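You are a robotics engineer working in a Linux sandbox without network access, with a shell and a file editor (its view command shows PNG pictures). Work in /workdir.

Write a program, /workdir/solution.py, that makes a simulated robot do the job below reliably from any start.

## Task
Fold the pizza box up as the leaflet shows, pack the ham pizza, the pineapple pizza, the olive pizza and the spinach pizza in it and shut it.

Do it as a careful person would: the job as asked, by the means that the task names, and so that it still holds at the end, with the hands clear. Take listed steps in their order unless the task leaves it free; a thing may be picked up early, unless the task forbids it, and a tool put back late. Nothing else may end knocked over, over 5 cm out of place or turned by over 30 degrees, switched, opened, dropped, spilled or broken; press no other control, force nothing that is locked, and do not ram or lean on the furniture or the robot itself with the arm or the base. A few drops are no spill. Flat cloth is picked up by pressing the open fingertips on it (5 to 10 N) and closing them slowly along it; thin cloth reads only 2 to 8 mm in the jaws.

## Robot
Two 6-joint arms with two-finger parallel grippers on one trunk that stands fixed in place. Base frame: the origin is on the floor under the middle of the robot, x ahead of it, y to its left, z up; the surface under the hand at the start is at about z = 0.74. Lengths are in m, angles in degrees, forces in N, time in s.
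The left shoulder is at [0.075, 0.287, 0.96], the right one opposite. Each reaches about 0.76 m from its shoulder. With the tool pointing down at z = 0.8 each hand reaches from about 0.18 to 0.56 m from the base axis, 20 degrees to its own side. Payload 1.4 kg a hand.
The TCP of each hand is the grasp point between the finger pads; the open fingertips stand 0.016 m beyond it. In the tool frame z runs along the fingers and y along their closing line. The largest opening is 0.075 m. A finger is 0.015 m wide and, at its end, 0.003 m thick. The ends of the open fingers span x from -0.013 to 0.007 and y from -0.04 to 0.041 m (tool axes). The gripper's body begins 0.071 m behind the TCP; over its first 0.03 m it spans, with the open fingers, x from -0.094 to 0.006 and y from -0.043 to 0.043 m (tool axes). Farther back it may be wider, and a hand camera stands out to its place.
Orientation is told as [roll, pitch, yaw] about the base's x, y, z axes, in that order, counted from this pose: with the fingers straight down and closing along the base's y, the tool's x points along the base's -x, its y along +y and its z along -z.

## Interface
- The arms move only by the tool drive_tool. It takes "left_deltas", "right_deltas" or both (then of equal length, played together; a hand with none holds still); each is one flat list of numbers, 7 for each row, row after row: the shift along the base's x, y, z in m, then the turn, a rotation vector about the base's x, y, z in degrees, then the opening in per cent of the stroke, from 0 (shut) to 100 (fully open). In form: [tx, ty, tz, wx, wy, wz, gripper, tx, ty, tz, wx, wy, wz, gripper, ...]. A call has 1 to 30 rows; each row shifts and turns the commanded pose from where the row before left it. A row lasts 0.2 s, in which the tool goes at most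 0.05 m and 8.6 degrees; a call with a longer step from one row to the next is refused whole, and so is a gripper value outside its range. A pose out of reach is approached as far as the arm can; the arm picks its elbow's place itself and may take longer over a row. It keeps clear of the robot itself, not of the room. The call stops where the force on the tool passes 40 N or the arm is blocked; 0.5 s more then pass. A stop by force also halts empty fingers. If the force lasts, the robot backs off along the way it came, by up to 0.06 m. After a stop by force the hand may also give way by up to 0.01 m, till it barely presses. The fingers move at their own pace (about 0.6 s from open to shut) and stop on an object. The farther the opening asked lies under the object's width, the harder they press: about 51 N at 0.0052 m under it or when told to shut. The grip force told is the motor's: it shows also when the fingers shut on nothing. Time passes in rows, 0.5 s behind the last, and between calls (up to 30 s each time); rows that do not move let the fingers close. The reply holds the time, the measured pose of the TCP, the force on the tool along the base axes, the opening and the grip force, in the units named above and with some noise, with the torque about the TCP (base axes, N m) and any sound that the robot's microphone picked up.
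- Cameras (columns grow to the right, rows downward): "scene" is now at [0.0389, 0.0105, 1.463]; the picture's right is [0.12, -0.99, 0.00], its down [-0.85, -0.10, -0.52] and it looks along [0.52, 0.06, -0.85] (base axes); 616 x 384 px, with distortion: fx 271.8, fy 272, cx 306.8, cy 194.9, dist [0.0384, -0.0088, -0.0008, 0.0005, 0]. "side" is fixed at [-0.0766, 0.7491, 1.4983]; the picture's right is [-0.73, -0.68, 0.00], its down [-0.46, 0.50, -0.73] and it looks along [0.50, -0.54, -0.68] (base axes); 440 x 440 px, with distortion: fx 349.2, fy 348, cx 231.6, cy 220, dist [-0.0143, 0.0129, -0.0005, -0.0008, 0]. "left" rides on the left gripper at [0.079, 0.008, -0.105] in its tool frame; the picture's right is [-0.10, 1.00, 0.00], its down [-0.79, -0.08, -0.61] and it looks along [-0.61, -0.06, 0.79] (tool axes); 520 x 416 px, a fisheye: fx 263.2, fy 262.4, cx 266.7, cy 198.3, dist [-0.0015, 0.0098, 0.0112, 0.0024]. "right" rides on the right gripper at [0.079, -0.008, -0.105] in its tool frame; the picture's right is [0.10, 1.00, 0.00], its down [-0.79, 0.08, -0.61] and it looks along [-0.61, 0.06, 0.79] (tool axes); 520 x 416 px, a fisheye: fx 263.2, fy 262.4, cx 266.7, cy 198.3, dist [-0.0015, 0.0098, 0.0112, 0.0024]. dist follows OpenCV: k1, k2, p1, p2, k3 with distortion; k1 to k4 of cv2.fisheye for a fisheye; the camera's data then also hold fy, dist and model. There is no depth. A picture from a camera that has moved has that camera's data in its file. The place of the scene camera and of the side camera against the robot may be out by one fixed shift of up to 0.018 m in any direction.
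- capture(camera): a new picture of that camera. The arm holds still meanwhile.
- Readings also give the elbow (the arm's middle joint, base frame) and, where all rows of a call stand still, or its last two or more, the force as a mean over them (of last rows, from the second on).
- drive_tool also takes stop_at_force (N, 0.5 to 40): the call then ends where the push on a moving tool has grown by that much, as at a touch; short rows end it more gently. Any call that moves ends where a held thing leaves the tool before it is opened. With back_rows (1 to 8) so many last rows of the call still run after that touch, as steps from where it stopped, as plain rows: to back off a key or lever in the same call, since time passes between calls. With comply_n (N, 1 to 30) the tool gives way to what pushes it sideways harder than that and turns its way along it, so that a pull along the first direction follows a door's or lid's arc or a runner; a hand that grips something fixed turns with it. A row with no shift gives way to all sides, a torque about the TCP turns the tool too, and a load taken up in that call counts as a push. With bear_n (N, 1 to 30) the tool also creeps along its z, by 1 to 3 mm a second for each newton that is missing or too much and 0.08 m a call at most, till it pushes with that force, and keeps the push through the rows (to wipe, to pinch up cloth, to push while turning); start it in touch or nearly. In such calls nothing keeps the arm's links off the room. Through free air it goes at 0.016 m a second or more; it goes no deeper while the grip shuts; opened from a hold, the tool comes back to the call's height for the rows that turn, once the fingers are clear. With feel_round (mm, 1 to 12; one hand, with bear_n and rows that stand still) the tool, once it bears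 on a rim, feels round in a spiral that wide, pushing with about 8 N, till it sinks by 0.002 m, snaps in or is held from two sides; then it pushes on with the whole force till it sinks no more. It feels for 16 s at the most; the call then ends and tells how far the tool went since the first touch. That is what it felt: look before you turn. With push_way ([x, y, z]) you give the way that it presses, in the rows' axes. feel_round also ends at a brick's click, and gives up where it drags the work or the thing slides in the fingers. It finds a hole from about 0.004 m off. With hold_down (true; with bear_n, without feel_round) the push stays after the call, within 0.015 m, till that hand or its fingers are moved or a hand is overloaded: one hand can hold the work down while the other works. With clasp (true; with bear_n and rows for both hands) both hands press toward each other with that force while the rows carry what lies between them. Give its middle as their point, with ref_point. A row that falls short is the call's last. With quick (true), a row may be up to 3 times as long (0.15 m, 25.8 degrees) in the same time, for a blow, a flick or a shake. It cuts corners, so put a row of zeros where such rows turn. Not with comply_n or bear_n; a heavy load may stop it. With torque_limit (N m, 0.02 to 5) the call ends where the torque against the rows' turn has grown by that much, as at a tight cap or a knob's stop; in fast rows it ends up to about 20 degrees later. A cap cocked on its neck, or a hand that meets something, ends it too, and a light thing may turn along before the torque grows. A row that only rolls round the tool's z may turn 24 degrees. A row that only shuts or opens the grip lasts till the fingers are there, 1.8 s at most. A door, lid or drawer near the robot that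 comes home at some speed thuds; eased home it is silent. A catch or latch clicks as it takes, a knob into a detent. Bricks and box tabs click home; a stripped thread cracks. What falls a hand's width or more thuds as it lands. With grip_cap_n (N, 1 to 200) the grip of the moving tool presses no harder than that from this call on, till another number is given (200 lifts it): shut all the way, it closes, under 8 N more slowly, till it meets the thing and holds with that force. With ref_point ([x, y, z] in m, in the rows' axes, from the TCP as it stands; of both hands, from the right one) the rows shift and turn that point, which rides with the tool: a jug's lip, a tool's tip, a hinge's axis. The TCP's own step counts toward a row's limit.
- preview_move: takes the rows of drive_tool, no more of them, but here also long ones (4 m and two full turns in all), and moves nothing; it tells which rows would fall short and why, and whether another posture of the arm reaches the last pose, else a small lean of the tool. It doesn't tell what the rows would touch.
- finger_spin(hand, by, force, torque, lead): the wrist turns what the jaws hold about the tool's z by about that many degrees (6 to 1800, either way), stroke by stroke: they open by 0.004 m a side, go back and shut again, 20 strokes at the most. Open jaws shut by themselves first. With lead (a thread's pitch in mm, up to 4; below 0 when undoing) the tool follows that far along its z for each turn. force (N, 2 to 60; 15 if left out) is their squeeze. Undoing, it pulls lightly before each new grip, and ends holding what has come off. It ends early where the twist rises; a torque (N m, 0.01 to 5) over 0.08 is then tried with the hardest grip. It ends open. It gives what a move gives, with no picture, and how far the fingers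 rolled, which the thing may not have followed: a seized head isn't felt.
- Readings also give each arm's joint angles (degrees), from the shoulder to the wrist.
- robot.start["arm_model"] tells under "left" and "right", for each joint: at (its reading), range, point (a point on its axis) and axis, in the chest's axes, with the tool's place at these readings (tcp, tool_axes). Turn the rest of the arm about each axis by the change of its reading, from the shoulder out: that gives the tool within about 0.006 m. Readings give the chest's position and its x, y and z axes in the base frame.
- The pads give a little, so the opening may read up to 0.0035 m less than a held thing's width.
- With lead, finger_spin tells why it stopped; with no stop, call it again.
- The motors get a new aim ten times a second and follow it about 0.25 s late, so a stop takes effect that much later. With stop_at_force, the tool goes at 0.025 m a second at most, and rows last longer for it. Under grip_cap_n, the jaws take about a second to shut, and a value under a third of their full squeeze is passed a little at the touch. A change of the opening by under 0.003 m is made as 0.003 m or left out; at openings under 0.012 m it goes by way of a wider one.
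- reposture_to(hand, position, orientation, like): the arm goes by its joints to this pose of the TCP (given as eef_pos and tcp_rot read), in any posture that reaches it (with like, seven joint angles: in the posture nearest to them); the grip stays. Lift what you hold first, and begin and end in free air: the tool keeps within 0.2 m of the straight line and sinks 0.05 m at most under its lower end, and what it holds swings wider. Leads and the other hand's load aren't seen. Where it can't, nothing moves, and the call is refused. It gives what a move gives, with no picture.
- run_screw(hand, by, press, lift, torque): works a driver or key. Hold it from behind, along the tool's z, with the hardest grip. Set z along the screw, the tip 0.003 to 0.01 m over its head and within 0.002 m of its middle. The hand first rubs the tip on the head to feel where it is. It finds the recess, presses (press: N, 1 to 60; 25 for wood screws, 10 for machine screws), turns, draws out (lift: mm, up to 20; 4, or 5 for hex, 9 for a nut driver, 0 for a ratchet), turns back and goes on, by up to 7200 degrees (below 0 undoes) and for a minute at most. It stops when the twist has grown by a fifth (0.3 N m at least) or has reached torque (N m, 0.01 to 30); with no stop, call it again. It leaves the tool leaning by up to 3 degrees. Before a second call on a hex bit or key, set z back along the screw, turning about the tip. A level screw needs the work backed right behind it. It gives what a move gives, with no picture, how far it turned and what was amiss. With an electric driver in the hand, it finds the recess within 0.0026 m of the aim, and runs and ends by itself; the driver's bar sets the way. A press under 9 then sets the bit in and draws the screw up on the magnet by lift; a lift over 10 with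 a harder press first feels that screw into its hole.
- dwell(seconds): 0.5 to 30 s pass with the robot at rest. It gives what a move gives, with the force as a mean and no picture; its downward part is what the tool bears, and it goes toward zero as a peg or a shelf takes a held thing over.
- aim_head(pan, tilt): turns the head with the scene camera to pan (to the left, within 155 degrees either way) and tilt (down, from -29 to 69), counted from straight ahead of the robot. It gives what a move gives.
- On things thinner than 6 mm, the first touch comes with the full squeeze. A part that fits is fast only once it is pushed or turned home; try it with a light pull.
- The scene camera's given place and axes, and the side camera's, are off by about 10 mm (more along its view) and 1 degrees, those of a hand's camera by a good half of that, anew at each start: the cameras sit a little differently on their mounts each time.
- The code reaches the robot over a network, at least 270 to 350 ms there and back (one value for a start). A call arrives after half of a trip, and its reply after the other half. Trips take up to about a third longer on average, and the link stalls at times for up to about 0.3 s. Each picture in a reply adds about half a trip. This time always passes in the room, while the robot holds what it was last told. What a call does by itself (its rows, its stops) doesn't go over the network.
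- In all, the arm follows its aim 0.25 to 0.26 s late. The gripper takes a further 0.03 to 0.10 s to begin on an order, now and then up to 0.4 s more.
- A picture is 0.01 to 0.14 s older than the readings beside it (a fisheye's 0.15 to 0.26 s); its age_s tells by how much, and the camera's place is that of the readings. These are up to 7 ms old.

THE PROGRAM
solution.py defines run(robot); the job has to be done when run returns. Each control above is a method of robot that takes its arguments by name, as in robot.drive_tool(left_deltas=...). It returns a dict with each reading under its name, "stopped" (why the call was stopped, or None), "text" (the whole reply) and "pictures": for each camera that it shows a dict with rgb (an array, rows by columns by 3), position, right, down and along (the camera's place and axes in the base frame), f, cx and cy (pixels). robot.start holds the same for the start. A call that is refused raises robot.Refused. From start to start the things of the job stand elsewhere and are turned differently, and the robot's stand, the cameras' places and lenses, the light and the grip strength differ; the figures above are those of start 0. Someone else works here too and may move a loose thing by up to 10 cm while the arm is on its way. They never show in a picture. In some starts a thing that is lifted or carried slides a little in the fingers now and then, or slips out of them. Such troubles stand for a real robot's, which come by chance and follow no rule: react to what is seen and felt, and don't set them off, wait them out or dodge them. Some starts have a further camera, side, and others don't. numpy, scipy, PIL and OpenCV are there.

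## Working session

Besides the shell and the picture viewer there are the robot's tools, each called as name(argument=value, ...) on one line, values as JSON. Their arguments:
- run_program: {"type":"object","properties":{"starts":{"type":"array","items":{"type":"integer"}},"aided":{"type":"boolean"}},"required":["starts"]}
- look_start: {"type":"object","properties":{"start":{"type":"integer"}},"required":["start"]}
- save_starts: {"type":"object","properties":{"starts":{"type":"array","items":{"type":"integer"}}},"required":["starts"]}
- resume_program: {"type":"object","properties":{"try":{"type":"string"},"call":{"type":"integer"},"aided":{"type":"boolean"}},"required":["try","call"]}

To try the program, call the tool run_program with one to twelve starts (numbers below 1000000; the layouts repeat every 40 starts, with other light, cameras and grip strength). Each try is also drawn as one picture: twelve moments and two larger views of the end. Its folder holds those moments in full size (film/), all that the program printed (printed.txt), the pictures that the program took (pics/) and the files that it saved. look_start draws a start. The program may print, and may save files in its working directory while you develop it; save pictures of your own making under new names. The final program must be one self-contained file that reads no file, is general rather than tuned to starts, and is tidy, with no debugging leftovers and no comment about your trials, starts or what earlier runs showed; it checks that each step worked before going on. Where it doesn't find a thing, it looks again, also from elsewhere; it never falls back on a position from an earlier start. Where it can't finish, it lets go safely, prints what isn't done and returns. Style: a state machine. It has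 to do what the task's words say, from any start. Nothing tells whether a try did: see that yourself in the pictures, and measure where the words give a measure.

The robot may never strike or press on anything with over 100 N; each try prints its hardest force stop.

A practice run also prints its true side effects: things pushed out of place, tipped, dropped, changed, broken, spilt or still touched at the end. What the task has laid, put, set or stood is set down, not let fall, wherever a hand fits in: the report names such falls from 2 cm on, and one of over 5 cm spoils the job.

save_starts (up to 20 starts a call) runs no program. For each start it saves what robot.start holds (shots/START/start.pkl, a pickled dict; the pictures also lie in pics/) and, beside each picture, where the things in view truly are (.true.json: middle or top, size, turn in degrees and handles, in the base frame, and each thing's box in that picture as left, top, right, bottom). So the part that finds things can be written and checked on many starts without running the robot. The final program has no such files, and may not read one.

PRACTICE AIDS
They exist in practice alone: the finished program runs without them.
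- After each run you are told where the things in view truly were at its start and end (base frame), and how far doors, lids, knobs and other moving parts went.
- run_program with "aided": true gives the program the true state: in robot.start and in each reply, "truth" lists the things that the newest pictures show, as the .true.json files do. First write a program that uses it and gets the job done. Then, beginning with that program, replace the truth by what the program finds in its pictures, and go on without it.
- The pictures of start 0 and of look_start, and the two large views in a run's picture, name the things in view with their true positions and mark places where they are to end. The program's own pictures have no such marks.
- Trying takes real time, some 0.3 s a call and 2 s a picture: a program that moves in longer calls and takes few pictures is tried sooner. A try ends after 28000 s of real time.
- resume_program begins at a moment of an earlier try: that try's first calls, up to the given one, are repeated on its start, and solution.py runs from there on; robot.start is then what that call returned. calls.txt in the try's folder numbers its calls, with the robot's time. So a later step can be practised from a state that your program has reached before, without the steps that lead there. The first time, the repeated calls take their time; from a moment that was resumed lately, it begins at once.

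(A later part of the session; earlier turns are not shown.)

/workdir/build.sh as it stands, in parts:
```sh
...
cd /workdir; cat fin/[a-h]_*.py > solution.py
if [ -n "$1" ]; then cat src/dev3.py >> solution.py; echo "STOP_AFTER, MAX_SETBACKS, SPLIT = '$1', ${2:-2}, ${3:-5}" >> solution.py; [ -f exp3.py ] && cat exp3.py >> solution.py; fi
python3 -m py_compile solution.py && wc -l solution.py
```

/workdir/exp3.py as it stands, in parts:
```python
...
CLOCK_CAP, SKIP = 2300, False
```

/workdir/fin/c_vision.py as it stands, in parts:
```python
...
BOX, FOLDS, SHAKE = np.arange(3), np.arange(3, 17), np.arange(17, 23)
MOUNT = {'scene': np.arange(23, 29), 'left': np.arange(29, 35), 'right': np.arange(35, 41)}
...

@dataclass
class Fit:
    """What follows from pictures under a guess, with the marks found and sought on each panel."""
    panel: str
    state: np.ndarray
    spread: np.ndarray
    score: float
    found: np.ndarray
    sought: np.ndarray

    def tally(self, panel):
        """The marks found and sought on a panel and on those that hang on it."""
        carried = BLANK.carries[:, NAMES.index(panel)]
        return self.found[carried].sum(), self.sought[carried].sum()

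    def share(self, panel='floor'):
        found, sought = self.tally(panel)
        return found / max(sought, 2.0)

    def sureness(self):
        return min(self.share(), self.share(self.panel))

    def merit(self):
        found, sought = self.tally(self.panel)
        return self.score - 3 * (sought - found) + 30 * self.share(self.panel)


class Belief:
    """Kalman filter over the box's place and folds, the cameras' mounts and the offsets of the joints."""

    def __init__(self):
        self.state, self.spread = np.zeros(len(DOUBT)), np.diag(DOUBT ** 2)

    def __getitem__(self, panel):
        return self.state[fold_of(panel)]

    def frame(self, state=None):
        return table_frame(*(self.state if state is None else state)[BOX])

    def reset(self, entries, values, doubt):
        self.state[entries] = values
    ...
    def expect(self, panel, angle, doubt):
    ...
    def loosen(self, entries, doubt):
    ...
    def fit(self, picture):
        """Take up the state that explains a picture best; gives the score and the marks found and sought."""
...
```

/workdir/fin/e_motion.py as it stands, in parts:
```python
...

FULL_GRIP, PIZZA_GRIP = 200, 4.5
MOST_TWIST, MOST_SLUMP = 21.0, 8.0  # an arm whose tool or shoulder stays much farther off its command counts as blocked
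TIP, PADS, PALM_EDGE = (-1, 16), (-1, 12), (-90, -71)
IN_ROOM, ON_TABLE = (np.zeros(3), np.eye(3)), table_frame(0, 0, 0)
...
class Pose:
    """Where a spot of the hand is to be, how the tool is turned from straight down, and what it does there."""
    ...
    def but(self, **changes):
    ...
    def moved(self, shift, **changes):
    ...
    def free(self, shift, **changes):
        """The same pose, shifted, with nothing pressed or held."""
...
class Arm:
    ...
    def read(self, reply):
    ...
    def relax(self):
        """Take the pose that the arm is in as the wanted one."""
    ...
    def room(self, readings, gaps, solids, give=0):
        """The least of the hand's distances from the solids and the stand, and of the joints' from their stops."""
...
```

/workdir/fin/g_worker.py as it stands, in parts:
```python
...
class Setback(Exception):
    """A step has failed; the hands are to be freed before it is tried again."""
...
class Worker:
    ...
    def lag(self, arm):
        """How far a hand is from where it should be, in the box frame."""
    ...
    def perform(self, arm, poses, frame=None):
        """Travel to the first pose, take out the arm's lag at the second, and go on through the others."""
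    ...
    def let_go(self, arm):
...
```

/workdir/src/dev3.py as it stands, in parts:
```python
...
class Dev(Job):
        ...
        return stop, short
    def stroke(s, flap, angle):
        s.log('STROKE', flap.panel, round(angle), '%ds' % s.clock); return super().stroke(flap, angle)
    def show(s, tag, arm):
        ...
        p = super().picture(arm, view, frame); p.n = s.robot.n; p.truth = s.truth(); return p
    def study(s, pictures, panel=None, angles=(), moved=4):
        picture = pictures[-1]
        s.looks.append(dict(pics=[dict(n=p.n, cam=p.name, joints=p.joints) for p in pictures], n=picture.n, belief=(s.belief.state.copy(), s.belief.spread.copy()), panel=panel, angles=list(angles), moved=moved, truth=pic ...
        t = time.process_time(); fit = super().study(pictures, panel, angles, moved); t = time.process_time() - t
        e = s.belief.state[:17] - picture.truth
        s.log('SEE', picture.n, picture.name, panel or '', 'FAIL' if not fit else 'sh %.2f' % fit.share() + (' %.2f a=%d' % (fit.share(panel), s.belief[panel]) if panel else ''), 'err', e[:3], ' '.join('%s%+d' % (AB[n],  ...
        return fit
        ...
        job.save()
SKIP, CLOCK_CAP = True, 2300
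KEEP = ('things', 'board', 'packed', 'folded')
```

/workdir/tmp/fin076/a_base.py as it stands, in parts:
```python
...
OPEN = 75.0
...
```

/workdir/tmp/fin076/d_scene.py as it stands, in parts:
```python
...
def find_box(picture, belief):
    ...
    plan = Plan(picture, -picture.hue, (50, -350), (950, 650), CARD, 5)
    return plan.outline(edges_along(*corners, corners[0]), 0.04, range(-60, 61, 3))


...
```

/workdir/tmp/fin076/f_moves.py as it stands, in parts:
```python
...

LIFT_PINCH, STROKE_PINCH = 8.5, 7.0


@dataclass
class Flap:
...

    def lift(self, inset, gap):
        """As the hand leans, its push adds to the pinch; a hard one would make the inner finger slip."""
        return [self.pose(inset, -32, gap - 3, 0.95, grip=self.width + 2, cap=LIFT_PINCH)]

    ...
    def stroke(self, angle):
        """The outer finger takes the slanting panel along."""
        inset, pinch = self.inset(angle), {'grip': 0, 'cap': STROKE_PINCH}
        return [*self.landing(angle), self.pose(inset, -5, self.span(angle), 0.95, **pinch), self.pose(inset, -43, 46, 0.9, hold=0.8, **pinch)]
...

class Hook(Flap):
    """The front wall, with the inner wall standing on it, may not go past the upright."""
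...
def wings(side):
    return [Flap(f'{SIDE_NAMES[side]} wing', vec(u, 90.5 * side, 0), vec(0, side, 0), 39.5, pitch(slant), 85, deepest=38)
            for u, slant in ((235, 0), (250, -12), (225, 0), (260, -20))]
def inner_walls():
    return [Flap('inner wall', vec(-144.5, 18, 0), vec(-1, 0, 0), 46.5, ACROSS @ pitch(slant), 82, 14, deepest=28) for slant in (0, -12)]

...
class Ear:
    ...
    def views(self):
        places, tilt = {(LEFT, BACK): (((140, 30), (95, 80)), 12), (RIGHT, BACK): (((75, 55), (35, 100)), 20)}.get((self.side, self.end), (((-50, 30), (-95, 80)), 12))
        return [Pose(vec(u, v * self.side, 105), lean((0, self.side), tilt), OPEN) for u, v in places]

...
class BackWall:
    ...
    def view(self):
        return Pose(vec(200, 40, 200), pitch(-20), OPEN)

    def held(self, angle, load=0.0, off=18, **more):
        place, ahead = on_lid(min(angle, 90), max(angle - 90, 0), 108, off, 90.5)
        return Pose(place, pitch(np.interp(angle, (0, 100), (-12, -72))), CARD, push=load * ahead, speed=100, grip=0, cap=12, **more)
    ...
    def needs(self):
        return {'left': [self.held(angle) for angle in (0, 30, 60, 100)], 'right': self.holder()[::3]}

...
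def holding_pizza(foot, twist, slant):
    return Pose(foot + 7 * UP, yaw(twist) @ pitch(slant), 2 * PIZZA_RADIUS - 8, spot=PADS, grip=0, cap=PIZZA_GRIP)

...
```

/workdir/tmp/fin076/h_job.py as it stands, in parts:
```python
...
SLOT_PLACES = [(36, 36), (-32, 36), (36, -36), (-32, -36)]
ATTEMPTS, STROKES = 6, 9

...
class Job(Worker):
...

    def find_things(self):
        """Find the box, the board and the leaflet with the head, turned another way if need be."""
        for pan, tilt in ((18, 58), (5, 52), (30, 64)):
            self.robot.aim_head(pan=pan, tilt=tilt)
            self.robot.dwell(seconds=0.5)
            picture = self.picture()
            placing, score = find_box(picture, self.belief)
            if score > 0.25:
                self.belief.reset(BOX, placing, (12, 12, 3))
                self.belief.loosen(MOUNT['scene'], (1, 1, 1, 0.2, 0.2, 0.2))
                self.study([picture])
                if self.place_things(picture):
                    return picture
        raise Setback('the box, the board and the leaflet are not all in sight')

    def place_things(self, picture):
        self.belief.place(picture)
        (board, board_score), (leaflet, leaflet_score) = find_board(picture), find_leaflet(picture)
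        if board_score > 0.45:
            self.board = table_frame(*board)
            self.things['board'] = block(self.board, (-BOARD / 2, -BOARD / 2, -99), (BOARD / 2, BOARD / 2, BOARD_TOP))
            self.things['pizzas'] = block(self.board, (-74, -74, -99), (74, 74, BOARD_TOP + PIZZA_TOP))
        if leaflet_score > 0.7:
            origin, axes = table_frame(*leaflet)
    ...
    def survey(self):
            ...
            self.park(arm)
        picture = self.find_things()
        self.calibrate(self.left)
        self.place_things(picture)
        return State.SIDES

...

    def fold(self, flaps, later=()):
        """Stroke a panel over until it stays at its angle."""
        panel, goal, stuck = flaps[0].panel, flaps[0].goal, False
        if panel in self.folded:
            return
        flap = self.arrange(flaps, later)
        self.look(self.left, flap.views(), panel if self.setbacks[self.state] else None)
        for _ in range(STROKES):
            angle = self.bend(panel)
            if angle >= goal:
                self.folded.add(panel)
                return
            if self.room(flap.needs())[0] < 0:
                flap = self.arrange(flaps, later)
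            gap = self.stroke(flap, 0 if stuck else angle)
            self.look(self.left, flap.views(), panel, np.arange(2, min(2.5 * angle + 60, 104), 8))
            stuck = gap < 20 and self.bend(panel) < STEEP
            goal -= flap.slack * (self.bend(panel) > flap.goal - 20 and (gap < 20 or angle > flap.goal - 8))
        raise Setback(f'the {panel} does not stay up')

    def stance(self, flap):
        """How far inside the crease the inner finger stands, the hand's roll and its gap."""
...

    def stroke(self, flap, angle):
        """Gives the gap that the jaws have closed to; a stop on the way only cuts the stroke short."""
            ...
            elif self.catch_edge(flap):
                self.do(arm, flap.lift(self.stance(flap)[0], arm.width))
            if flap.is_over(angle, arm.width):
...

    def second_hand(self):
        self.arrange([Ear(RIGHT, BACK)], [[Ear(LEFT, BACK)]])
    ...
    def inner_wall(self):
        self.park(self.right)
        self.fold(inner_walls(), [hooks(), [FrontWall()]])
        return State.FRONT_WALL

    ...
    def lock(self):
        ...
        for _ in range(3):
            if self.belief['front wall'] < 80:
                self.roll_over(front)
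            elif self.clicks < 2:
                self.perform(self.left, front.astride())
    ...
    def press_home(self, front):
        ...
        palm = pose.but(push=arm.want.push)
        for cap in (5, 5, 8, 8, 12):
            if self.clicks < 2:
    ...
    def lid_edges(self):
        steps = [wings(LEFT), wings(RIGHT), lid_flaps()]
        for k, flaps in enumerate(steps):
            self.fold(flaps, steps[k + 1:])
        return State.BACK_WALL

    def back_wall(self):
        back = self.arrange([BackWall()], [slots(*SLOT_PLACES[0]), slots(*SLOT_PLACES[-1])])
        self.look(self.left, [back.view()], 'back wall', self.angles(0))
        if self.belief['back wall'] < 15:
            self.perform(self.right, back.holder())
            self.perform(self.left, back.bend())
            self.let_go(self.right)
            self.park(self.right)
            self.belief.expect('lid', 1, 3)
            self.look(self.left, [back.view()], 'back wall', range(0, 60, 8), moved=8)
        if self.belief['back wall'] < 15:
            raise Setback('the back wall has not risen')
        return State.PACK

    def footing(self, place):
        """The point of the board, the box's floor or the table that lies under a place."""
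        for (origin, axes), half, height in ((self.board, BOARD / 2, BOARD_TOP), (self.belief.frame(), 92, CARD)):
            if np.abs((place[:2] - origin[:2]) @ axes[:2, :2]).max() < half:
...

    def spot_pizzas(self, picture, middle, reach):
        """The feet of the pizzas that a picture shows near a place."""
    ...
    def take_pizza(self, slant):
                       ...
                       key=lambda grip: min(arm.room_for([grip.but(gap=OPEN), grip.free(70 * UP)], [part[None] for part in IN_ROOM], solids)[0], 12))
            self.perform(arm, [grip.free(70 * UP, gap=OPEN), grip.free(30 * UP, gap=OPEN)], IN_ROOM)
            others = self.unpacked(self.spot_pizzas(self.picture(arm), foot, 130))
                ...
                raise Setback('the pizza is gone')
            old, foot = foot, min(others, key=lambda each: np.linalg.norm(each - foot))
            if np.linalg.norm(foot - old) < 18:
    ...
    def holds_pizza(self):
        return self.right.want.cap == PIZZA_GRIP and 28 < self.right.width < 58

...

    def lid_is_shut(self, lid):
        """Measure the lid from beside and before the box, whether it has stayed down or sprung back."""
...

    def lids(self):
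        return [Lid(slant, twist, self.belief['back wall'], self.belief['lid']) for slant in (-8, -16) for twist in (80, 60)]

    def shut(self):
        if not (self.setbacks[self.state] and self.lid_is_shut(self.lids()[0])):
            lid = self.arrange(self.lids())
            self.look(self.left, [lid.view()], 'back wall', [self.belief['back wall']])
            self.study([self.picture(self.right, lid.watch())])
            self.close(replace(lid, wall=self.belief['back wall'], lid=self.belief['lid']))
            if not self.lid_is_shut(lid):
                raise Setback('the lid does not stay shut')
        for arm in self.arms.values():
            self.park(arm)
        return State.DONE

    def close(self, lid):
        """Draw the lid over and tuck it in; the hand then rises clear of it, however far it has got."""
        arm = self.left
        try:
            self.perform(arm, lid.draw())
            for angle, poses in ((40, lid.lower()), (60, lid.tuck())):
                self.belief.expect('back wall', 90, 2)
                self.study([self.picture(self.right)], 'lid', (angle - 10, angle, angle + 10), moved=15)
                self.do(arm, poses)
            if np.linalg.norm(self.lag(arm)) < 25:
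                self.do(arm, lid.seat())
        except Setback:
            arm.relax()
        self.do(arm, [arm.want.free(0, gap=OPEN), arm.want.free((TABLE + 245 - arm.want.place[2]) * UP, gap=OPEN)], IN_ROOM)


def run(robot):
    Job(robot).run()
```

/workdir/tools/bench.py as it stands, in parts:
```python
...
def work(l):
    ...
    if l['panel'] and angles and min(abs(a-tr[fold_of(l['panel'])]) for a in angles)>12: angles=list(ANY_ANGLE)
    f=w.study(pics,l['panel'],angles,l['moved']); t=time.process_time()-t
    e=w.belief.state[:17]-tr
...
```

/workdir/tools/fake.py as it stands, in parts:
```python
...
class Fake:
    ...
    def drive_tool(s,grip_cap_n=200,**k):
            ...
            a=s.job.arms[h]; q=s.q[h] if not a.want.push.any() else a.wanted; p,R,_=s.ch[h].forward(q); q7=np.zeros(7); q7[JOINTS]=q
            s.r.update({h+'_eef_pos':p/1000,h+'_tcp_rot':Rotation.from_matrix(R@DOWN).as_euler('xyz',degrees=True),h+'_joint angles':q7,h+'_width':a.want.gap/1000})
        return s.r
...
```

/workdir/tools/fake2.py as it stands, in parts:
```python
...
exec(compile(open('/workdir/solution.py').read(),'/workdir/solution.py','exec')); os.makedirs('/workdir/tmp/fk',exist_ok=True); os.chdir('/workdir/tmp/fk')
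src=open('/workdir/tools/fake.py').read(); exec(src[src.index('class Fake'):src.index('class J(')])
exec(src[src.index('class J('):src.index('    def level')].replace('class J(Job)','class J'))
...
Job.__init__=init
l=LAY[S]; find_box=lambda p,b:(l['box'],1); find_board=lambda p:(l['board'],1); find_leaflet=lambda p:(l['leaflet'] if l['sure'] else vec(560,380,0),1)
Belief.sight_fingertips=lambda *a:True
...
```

```bash
cd /workdir && kill -- -$(cat /tmp/bash_jobs.1000/1e10d61cabd7/pid) 2>/dev/null; python3 - <<'E'
import sys; sys.path.insert(0,'tools'); from sub import *
# ---- moves
sub('f','''LIFT_PINCH, STROKE_PINCH = 8.5, 7.0


''','')
sub('f','''    def lift(self, inset, gap):
        """As the hand leans, its push adds to the pinch; a hard one would make the inner finger slip."""
        return [self.pose(inset, -32, gap - 3, 0.95, grip=self.width + 2, cap=LIFT_PINCH)]''','''    def lift(self, inset, gap, misses):
        """Too hard a pinch makes the inner finger slip, too light a one loses the edge."""
        return [self.pose(inset, -32, gap - 3, 0.95, grip=self.width + 2, cap=11 + 1.5 * (misses % 4))]''')
sub('f',"{'grip': 0, 'cap': STROKE_PINCH}","{'grip': 0, 'cap': 8.5}")
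sub('f','''class Hook(Flap):''','''class InnerWall(Flap):
    """Till the right one of its two creases has yielded, the inner finger holds the narrow wall top down."""

    def inset(self, angle):
        return 10 if FLAT <= angle < 28 else super().inset(angle)


class Hook(Flap):''')
sub('f',"return [Flap('inner wall',","return [InnerWall('inner wall',")
sub('f',"39.5, pitch(slant), 85, deepest=38)","39.5, pitch(slant), 110, 11, deepest=38)")
sub('f','''        places, tilt = {(LEFT, BACK): (((140, 30), (95, 80)), 12), (RIGHT, BACK): (((75, 55), (35, 100)), 20)}.get((self.side, self.end), (((-50, 30), (-95, 80)), 12))
        return [Pose(vec(u, v * self.side, 105), lean((0, self.side), tilt), OPEN) for u, v in places]''',
'''        u, tilt, slant = {(LEFT, BACK): (140, 12, 0), (RIGHT, BACK): (95, 16, -15)}.get((self.side, self.end), (-50, 12, 0))
        return [Pose(vec(u - back, v * self.side, 105), lean((0, self.side), tilt) @ pitch(slant), OPEN) for back, v in ((0, 30), (45, 80))]''')
sub('f',"        return Pose(vec(200, 40, 200), pitch(-20), OPEN)","        return Pose(vec(70, 10, 195), pitch(-15), OPEN)")
sub('f',"108, off, 90.5)","108, off, 88)")
sub('f',"return {'left': [self.held(angle) for angle in (0, 30, 60, 100)], 'right'","return {'left': [self.view(), self.held(0, off=70), *map(self.held, (0, 30, 60, 100))], 'right'")
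between('f','@dataclass\nclass Lid:','@dataclass\nclass Slot:','''@dataclass
class Lid:
    """The far finger hooks the lid's end and draws it over; then the near finger tucks the flap in."""
    slant: float
    twist: float
    wall: float
    lid: float

    def hooked(self, wall, load=1.0):
        corner, ahead = on_lid(wall, self.lid, 168, -2)
        return Pose(corner - 18 * UP, FrontWall.turn(0, self.slant), OPEN, 1, load * ahead, speed=100)

    def pressed(self, angle, tilt=0, gap=OPEN, force=1.5, hold=0.0):
        place, ahead = on_lid(90, angle - 90, np.interp(angle, (90, 130), (148, 120)), -3)
        return Pose(place, FrontWall.turn(tilt, self.slant), gap, 1, force * ahead, speed=80, hold=hold)

    def view(self):
        return Pose(vec(-70, 0, 205), pitch(-15), OPEN)

    def watch(self):
        """From the side, the other hand sees how the box slides and how far the lid has come."""
        return Pose(vec(-15, -235, 100), yaw(self.twist) @ pitch(-10), OPEN)

    def holder(self):
        """Shut fingers lie on the top of the side wall, ahead of where the wing goes in."""
        down = Pose(vec(-55, -80, 44), lean((0, -1), 45) @ yaw(self.twist - 60), speed=40)
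        return [down.free(vec(0, -25, 70)), down.free(15 * UP, hold=0.2), down, down.but(push=-8 * UP, hold=0.2)]

    def draw(self):
        hook, drawn = self.hooked(self.wall), self.pressed(140, 5, hold=0.2)
        if self.wall + self.lid > 125:
            return [drawn.free(90 * UP), drawn.free(30 * UP), drawn]
        moves = [hook.free(vec(20, 0, 45), turn=FrontWall.turn(12, self.slant)), hook.free(vec(20, 0, 0)), hook]
        moves += [self.hooked(wall) for wall in (60, 75) if wall > self.wall + 5]
        return moves + [self.pressed(angle) for angle in (100, 115, 130) if angle > max(self.wall, 75) + self.lid + 10] + [drawn]

    def lower(self):
        return [self.pressed(150, 10, hold=0.2)]

    def tuck(self):
        return [self.pressed(158, 19, 64), self.pressed(160, 19, 56, hold=0.4), self.pressed(168, 23, 54, hold=0.4), self.pressed(172, 18, 54, hold=0.4)]

    def seat(self):
        return [self.pressed(173, 14, 62), self.pressed(175, 5, hold=0.4), self.pressed(180, force=3, hold=0.4), self.pressed(180, force=6, hold=8)]

    def needs(self):
        return {'left': [self.view(), *self.draw(), *self.tuck()], 'right': [self.watch(), *self.holder()[::3]]}


''')
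sub('f',"spot=PADS, grip=0, cap=PIZZA_GRIP)","spot=PADS, grip=PIZZA_OPENING, cap=PIZZA_GRIP)")
sub('e',"FULL_GRIP, PIZZA_GRIP = 200, 4.5","FULL_GRIP, PIZZA_GRIP, PIZZA_OPENING = 200, 4.5, 41.5")
# ---- job
sub('h',"ATTEMPTS, STROKES = 6, 9","""LOCKED = {'left side': 89, 'right side': 89, 'left front ear': 90, 'right front ear': 90, 'front wall': 89, 'wall top': 87, 'inner wall': 92}
ATTEMPTS, STROKES = 6, 12""")
between('h','    def find_things(','    def place_things(','''    def find_things(self):
        """Find the box, the board and the leaflet with the head, turned another way if need be; gives the picture that shows them."""
        for pan, tilt in ((18, 58), (5, 52), (30, 64)):
            self.robot.aim_head(pan=pan, tilt=tilt)
            self.robot.dwell(seconds=0.5)
            picture = self.picture()
            self.belief.loosen(MOUNT['scene'], (1, 1, 1, 0.2, 0.2, 0.2))
            if self.sight_box(picture) and self.place_things(picture):
                return picture
        return None

    def sight_box(self, picture):
        """Fit the box to the head's picture: where it was last, where its silhouette stands out, or round about."""
        last, found = self.belief.state[BOX], find_box(picture, self.belief)
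        around = [last + 75 * vec(cos(bearing), sin(bearing), 0) for bearing in range(0, 360, 60)]
        for placing in [last, found, *around] if self.things else [found]:
            self.belief.reset(BOX, placing, (12, 12, 3))
            if self.study([picture]):
                return True
        self.belief.reset(BOX, last, (12, 12, 3))
        return False

''')
sub('d',"    return plan.outline(edges_along(*corners, corners[0]), 0.04, range(-60, 61, 3))","    return plan.outline(edges_along(*corners, corners[0]), 0.04, range(-60, 61, 3))[0]")
sub('h','''        picture = self.find_things()
        self.calibrate''','''        picture = self.find_things()
        if not picture:
            raise Setback('the box, the board and the leaflet are not all in sight')
        self.calibrate''')
between('h','    def fold(self','    def stance(','''    def fold(self, flaps, later=()):
        """Stroke a panel over until it stays at its angle; gives the pictures that show it there."""
        panel, goal, stuck, misses = flaps[0].panel, flaps[0].goal, False, 0
        flap = self.arrange(flaps, later)
        self.look(self.left, flap.views(), panel if self.setbacks[self.state] else None)
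        for _ in range(STROKES):
            angle = self.bend(panel)
            if self.room(flap.needs())[0] < 0:
                flap = self.arrange(flaps, later)
            gap = self.stroke(flap, 0 if stuck else angle, misses)
            pictures = self.look(self.left, flap.views(), panel, np.arange(2, min(2.5 * angle + 60, 104), 8), moved=7)
            stuck = gap < 20 and self.bend(panel) < STEEP
            misses += self.bend(panel) < FLAT
            goal -= flap.slack * (self.bend(panel) > 0.65 * flap.goal and (gap < 20 or angle > 0.8 * flap.goal))
            if self.bend(panel) >= goal:
                self.folded.add(panel)
                return pictures
        raise Setback(f'the {panel} does not stay up')

''')
sub('h',"    def stroke(self, flap, angle):","    def stroke(self, flap, angle, misses):")
sub('h',"flap.lift(self.stance(flap)[0], arm.width))","flap.lift(self.stance(flap)[0], arm.width, misses))")
E
grep -n "def sides" -A5 fin/h_job.py
```

```text
193:    def sides(self):
194-        back_ears = [[Ear(side, BACK)] for side in (LEFT, RIGHT)]
195-        self.fold(side_walls(LEFT))
196-        self.fold(side_walls(RIGHT), back_ears)
197-        return State.SECOND_HAND
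198-
```

```bash
cd /workdir && python3 - <<'E'
import sys; sys.path.insert(0,'tools'); from sub import *
between('h','    def sides(self):','    def second_hand(','''    def fold_each(self, steps, later=()):
        for k, flaps in enumerate(steps):
            if flaps[0].panel not in self.folded:
                self.fold(flaps, [*steps[k + 1:], *later])

    def sides(self):
        self.fold_each([side_walls(LEFT), side_walls(RIGHT)], [[Ear(side, BACK)] for side in (LEFT, RIGHT)])
        return State.SECOND_HAND

''')
sub('h','''        self.fold(inner_walls(), [hooks(), [FrontWall()]])
''','''        pictures = self.fold(inner_walls(), [hooks(), [FrontWall()]])
        self.study(pictures, {'wall top': (8, 75), 'inner wall': (10, 45, 80)})
''')
sub('h','''        if self.belief['front wall'] < 80:
            raise Setback('the tabs do not hold in their slots')
        return State.LID_EDGES''','''        if self.belief['front wall'] < 80 or self.clicks < 2 and not self.setbacks[self.state]:
            raise Setback('the tabs do not hold in their slots')
        self.rigid = LOCKED
        for panel, angle in LOCKED.items():
            self.belief.expect(panel, angle, 1)
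        return State.LID_EDGES''')
sub('h',"for cap in (5, 5, 8, 8, 12):","for cap in (5, 5, 8, 8, 12, 18, 25):")
sub('h','''        steps = [wings(LEFT), wings(RIGHT), lid_flaps()]
        for k, flaps in enumerate(steps):
            self.fold(flaps, steps[k + 1:])
''','''        self.fold_each([wings(LEFT), wings(RIGHT), lid_flaps()])
''')
between('h','    def back_wall(self):','    def footing(','''    def back_wall(self):
        back = self.arrange([BackWall()], [slots(*SLOT_PLACES[0]), slots(*SLOT_PLACES[-1])])
        self.look(self.left, [back.view()], 'back wall', self.angles(0))
        if self.belief['back wall'] < 15:
            self.perform(self.right, back.holder())
            self.perform(self.left, back.bend())
            self.let_go(self.right)
            self.park(self.right)
            self.study([self.picture(self.left, back.view())], {'back wall': range(0, 60, 10), 'lid': (0, 15, 30)}, moved=8)
        if self.lid_angle() < 20:
            raise Setback('the back wall has not risen')
        return State.PACK

    def lid_angle(self):
        return self.belief['back wall'] + self.belief['lid']

''')
between('h',"            self.perform(arm, [grip.free(70 * UP, gap=OPEN), grip.free(30","            old, foot = foot",'''            self.perform(arm, [grip.free(80 * UP, gap=OPEN), grip.free(40 * UP, gap=OPEN)], IN_ROOM)
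            others = self.unpacked(self.spot_pizzas(self.picture(arm), foot, 130))
            if not others:
                self.do(arm, [grip.free(100 * UP, gap=OPEN, hold=0.2)], IN_ROOM)
                others = self.unpacked(self.spot_pizzas(self.picture(arm), foot, 130)) or self.find_pizza()[1]
''')
sub('h',"        return self.right.want.cap == PIZZA_GRIP and 28 < self.right.width < 58",
'''        """The jaws have stopped short of their opening, or they press."""
        arm = self.right
        return arm.want.cap == PIZZA_GRIP and arm.width + arm.squeeze > PIZZA_OPENING + 2.2 and arm.width < 58''')
s=open('fin/h_job.py').read(); i=s.index('    def lid_is_shut(')
open('fin/h_job.py','w').write(s[:i]+'''    def lids(self):
        return [Lid(slant, twist, self.belief['back wall'], self.belief['lid']) for slant in (-8, -16) for twist in (80, 60)]

    def sight_lid(self, lid):
        """Measure the lid from before and beside the box, whether it is open, shut or has sprung back."""
        for shift in (0, vec(-20, 0, 30)):
            beside = self.picture(self.right, lid.watch().moved(shift))
            before = self.picture(self.left, lid.view().moved(shift))
            self.belief.loosen(MOUNT['right'], (3, 3, 3, 0.2, 0.2, 0.2))
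            if self.study([before, beside], {'back wall': (15, 40, 65, 88), 'lid': range(0, 91, 10)}, moved=10):
                return replace(lid, wall=self.belief['back wall'], lid=self.belief['lid'])
        raise Setback('the lid is not where it should be')

    def shut(self):
        if self.setbacks[self.state]:
            self.sight_lid(self.lids()[0])
        if self.lid_angle() < SHUT_ANGLE:
            lid = self.sight_lid(self.arrange(self.lids()))
            self.close(lid)
            self.sight_lid(lid)
        if self.lid_angle() < SHUT_ANGLE:
            raise Setback('the lid does not stay shut')
        for arm in self.arms.values():
            self.park(arm)
        return State.DONE

    def close(self, lid):
        """Draw the lid over and tuck it in; the hand then rises clear of it, however far it has got."""
        arm = self.left
        try:
            self.perform(self.right, lid.holder())
            self.perform(arm, lid.draw())
            self.let_go(self.right)
            self.travel(self.right, lid.watch().but(hold=0.2))
            for angle, poses in ((140, lid.lower()), (150, lid.tuck())):
                self.follow_lid(angle)
                self.do(arm, poses)
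            if np.linalg.norm(self.lag(arm)) < 25:
                self.do(arm, lid.seat())
        finally:
            arm.relax()
            self.do(arm, [arm.want.free(0, gap=OPEN), arm.want.free((TABLE + 245 - arm.want.place[2]) * UP, gap=OPEN)], IN_ROOM)

    def follow_lid(self, angle):
        """Make sure that the lid has come along, and find the box under the hand that holds it."""
        self.belief.expect('back wall', 90, 2)
        seen = self.study([self.picture(self.right)], {'lid': (angle - 105, angle - 93, angle - 81)}, moved=15)
        if not seen or self.lid_angle() < angle - 14:
            raise Setback('the lid does not come along')
        self.study([self.picture(self.left)], moved=3)


def run(robot):
    Job(robot).run()
''')
sub('h',"ATTEMPTS, STROKES = 6, 12","ATTEMPTS, STROKES, SHUT_ANGLE = 6, 12, 174")
# dev
s=open('src/dev3.py').read()
s=s.replace("""    def stroke(s, flap, angle):
        s.log('STROKE', flap.panel, round(angle), '%ds' % s.clock); return super().stroke(flap, angle)""","""    def stroke(s, flap, angle, misses):
        s.log('STROKE', flap.panel, round(angle), '%ds' % s.clock); return super().stroke(flap, angle, misses)""")
s=s.replace("""    def study(s, pictures, panel=None, angles=(), moved=4):
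        picture = pictures[-1]
""","""    def study(s, pictures, sought=None, moved=4):
        picture = pictures[-1]; panel = next(iter(sought or [None])); angles = sought[panel] if panel else ()
""")
s=s.replace("panel=panel, angles=list(angles), moved","panel=panel, angles=list(angles), sought={k: list(v) for k, v in (sought or {}).items()}, rigid=s.rigid, moved")
s=s.replace("super().study(pictures, panel, angles, moved)","super().study(pictures, sought, moved)")
s=s.replace("' %.2f a=%d' % (fit.share(panel), s.belief[panel])","' %.2f a=%s' % (fit.share(panel), '/'.join('%d' % s.belief[p] for p in sought))")
s=s.replace("KEEP = ('things', 'board', 'packed', 'folded')","KEEP = ('things', 'board', 'packed', 'folded', 'rigid', 'clicks')")
s=s.replace("SKIP, CLOCK_CAP = True, 2300","SKIP, CLOCK_CAP = False, 2300")
open('src/dev3.py','w').write(s)
s=open('tools/fake.py').read()
i=s.index('    def study'); j=s.index('    def spot_pizzas')
s=s[:i]+'''    def study(s,picture,sought=None,moved=4):
        panel=next(iter(sought or [None])); angles=sought[panel] if panel else ()
        if s.state.name=='SHUT' and panel=='back wall':
            if s.belief['lid']>30: s.belief.expect('lid',90,1)
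        elif panel=='lid': s.belief.expect('lid',angles[1],1)
        elif panel=='back wall' and len(angles)>2: s.belief.expect(panel,39,1)
        elif panel and len(angles)>2: s.belief.expect(panel,min(max(angles)-(25 if max(angles)<85 else 8),90),1)
        if panel=='front wall' and s.state.name=='LOCK' and len(angles)==1: s.belief.expect(panel,33,1)
        if panel=='front wall' and s.state.name=='FRONT_WALL' and len(angles)>2: s.belief.expect(panel,min(s.belief[panel],33),1)
        return Fit(panel or 'floor',0,0,0,np.full(15,5.),np.full(15,5.))
'''+s[j:]
s=s.replace("h+'_width':a.want.gap/1000","h+'_width':a.want.gap/1000,h+'_grasp_force':3")
open('tools/fake.py','w').write(s)
s=open('tools/fake2.py').read().replace("find_box=lambda p,b:(l['box'],1)","find_box=lambda p,b:l['box']"); open('tools/fake2.py','w').write(s)
s=open('tools/bench.py').read().replace("f=w.study(pics,l['panel'],angles,l['moved'])","w.rigid=l.get('rigid',{}); f=w.study(pics,l['panel'] and {l['panel']:angles},l['moved'])"); open('tools/bench.py','w').write(s)
E
mv exp3.py tmp/exp3_076.py; ./build.sh DONE 3 5 && (time python3 tools/fake2.py 5; grep -E "==|PRINT|CRASH|ARRANGE|CARRY" tmp/fk/dev.txt | cut -c1-80 | awk '{printf "%s; ",$0}')
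```

```text
1968 solution.py
t=979 calls=395 miss=0.1 state=DONE {}
10 == SURVEY 0s [323 174 -9] ; 11 ARRANGE Flap left side 2 room 18; 32 ARRANGE Flap right side 0 room 20; 52 == SIDES 0s [323 174 -9] ls=90 rs=90; 53 ARRANGE Ear right back ear 0 room 33; 58 == SECOND_HAND 0s [323 174 -9] ; 59 ARRANGE Ear right back ear 0 room 33; 78 ARRANGE Ear left back ear 0 room 22; 98 CARRY [460. 120. -10.] [35. 94. 28.]; 106 ARRANGE Ear right front ear 0 room 21; 126 ARRANGE Ear left front ear 0 room 22; 145 == EARS 0s [460 120 -10] lfe=90 rfe=90 lbe=90 rbe=90; 147 CARRY [440. 120.  10.] [35. 94. 28.]; 154 ARRANGE InnerWall inner wall 1 room 17; 174 == INNER_WALL 0s [440 120 10] iw=90; 175 ARRANGE Hook front wall 0 room 19; 187 == FRONT_WALL 0s [440 120 10] fw=33; 188 ARRANGE FrontWall  0 room 9; 219 == LOCK 0s [440 120 10] fw=89 wt=87 iw=92; 220 CARRY [240. 100.  30.] [35. 94. 28.]; 227 ARRANGE Flap left wing 3 room 21; 264 ARRANGE Flap right wing 0 room 13; 301 ARRANGE Flap flap 1 room 14; 321 == LID_EDGES 0s [240 100 30] lw=90 rw=90 flap=90; 322 CARRY [340. 120.  30.] [200.   90.5  22. ]; 329 ARRANGE BackWall  0 room 23; 343 == BACK_WALL 0s [340 120 30] bw=39; 344 ARRANGE Slot  0 room 43; 358 ARRANGE Slot  0 room 43; 371 ARRANGE Slot  0 room 37; 384 ARRANGE Slot  0 room 37; 396 == PACK 0s [340 120 30] ; 397 ARRANGE Lid  0 room 25; 416 == SHUT 0s [340 120 30] bw=90 lid=90; 416 PRINT The box is folded, packed and shut.; 
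real	0m52.492s
user	0m44.426s
sys	0m0.887s
```

```bash
cd /workdir; (python3 tools/plan.py 0 1 2 3 4 > tmp/p1.txt &  python3 tools/plan.py 0 32 35 37 39 > tmp/p2.txt; wait); cat tmp/p1.txt tmp/p2.txt | grep -v "^   "
```

```text
1 [412. 193. -12.]  ls0:20 rs0:21 >340,200,-10 rbe0:31 lbe0:21 >440,120,0 rfe0:20 lfe0:8 >440,100,10 iw1:17 hk0:20 fw0:10 >240,100,30 lw3:21 rw0:14 fl1:14 >340,100,30 bw0:23 p0:43 p0:43 p0:37 p0:36 lid0:30
2 [351.  68.   4.]  ls1:17 >340,160,0 rs0:19 rbe0:32 lbe0:24 >460,120,-10 rfe0:21 lfe0:22 >440,100,10 iw1:17 hk0:20 fw0:10 >240,100,30 lw3:21 rw0:14 fl1:14 >340,100,30 bw0:23 p0:43 p0:43 p0:43 p0:43 lid0:31
3 [411. 162.  -8.]  ls0:20 rs0:20 >360,160,-10 rbe0:31 lbe0:22 >460,120,-10 rfe0:21 lfe0:22 >440,100,10 iw1:17 hk0:20 fw0:10 >240,100,30 lw3:21 rw0:14 fl1:14 >340,100,30 bw0:27 p0:43 p0:43 p0:43 p0:43 lid0:31
4 [371.  69.  -8.]  ls1:19 rs0:17 rbe0:29 >340,60,-10 lbe0:21 >460,60,-10 rfe0:21 lfe0:23 >420,80,0 iw1:9 hk0:12 fw0:12 >200,80,10 lw3:22 rw2:15 fl1:11 >320,60,10 bw0:24 p0:43 p1:40 p0:43 p1:43 >320,60,30 lid0:29
32 [340. 173. -16.]  ls1:20 rs0:20 rbe0:25 lbe0:21 >460,120,-10 rfe0:21 lfe0:22 >440,100,10 iw1:17 hk0:20 fw0:10 >240,100,30 lw3:21 rw0:14 fl1:14 >340,100,30 bw0:23 p0:43 p0:43 p0:40 p0:37 lid0:31
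35 [368. 163.  -9.]  ls1:20 rs0:21 rbe0:31 lbe0:20 >460,120,-10 rfe0:21 lfe0:22 >440,100,10 iw1:17 hk0:20 fw0:10 >240,100,30 lw3:21 rw0:14 fl1:14 >340,100,30 bw0:23 p0:43 p0:43 p0:43 p0:43 lid0:31
37 [376.  83.  -9.]  ls1:20 rs0:18 rbe0:14 >280,80,10 lbe0:23 >460,60,-10 rfe0:21 lfe0:23 >440,80,10 iw1:15 hk0:21 fw0:10 >200,60,20 lw3:21 rw0:13 >200,0,40 fl1:21 >320,20,10 bw0:27 p0:43 p1:40 p0:40 p1:42 >320,20,20 lid2:19
39 [296. 154.  13.]  ls2:13 rs2:15 rbe0:16 lbe0:25 >460,120,-10 rfe0:21 lfe0:22 >440,100,10 iw1:17 hk0:20 fw0:10 >240,100,30 lw3:21 rw0:14 fl1:14 >340,100,30 bw0:23 p0:43 p0:43 p0:37 p0:37 lid0:31
```

```bash
cd /workdir && ls runs | tail -3 && wc -l solution.py fin/* && cat build.sh && tail -30 solution.py
```

```text
076_start38
076_start39
076_start4
  1968 solution.py
   128 fin/a_base.py
   103 fin/b_box.py
   293 fin/c_vision.py
    95 fin/d_scene.py
   208 fin/e_motion.py
   341 fin/f_moves.py
   205 fin/g_worker.py
   476 fin/h_job.py
  3817 total
#!/bin/bash
# build.sh STOP_AFTER MAX_SETBACKS SPLIT   (no arguments: the final program)
cd /workdir; cat fin/[a-h]_*.py > solution.py
if [ -n "$1" ]; then cat src/dev3.py >> solution.py; echo "STOP_AFTER, MAX_SETBACKS, SPLIT = '$1', ${2:-2}, ${3:-5}" >> solution.py; [ -f exp3.py ] && cat exp3.py >> solution.py; fi
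python3 -m py_compile solution.py && wc -l solution.py
        s.checkpoint(); w = super().arrange(ways, later)
        s.log('ARRANGE', type(w).__name__, getattr(w, 'panel', ''), [w is x for x in ways].index(True), 'room %d' % s.room(w.needs())[0]); return w
    def carry(s, placing, grip):
        s.log('CARRY', placing, grip.place); super().carry(placing, grip)
    def step(s):
        old = s.state
        try: super().step()
        except Exception:
            tb = traceback.format_exc(); print('CRASH'); s.log('CRASH', tb); s.setbacks[s.state] += 1; s.free_hands()
        tr = s.truth()
        if old is not s.state:
            line = '%s %ds [%s] %s' % (old.name, s.clock, fi(tr[:3]), s.angtxt(tr, getattr(s, 'told', None))); s.told = tr; s.log('==', line)
        if s.setbacks[s.state] >= MAX_SETBACKS and SKIP and s.state.name != STOP_AFTER:
            s.log('SKIP', s.state.name); s.belief.reset(np.arange(17), tr, [6, 6, 2] + [2] * 14); s.state = list(State)[list(State).index(s.state) + 1]
        if old.name == STOP_AFTER and old is not s.state or s.setbacks[s.state] >= MAX_SETBACKS or s.clock > CLOCK_CAP:
            s.checkpoint(); raise SystemExit
    def free_hands(s):
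        s.log('SETBACK', s.angtxt(s.truth())); super().free_hands()

def run(robot):
    job = Dev(robot); globals()['print'] = lambda *a, **k: job.log('PRINT', *a)
    try:
        job.run()
    except SystemExit:
        pass
    finally:
        job.save()
SKIP, CLOCK_CAP = False, 2300
KEEP = ('things', 'board', 'packed', 'folded', 'rigid', 'clicks')
STOP_AFTER, MAX_SETBACKS, SPLIT = 'DONE', 3, 5
```

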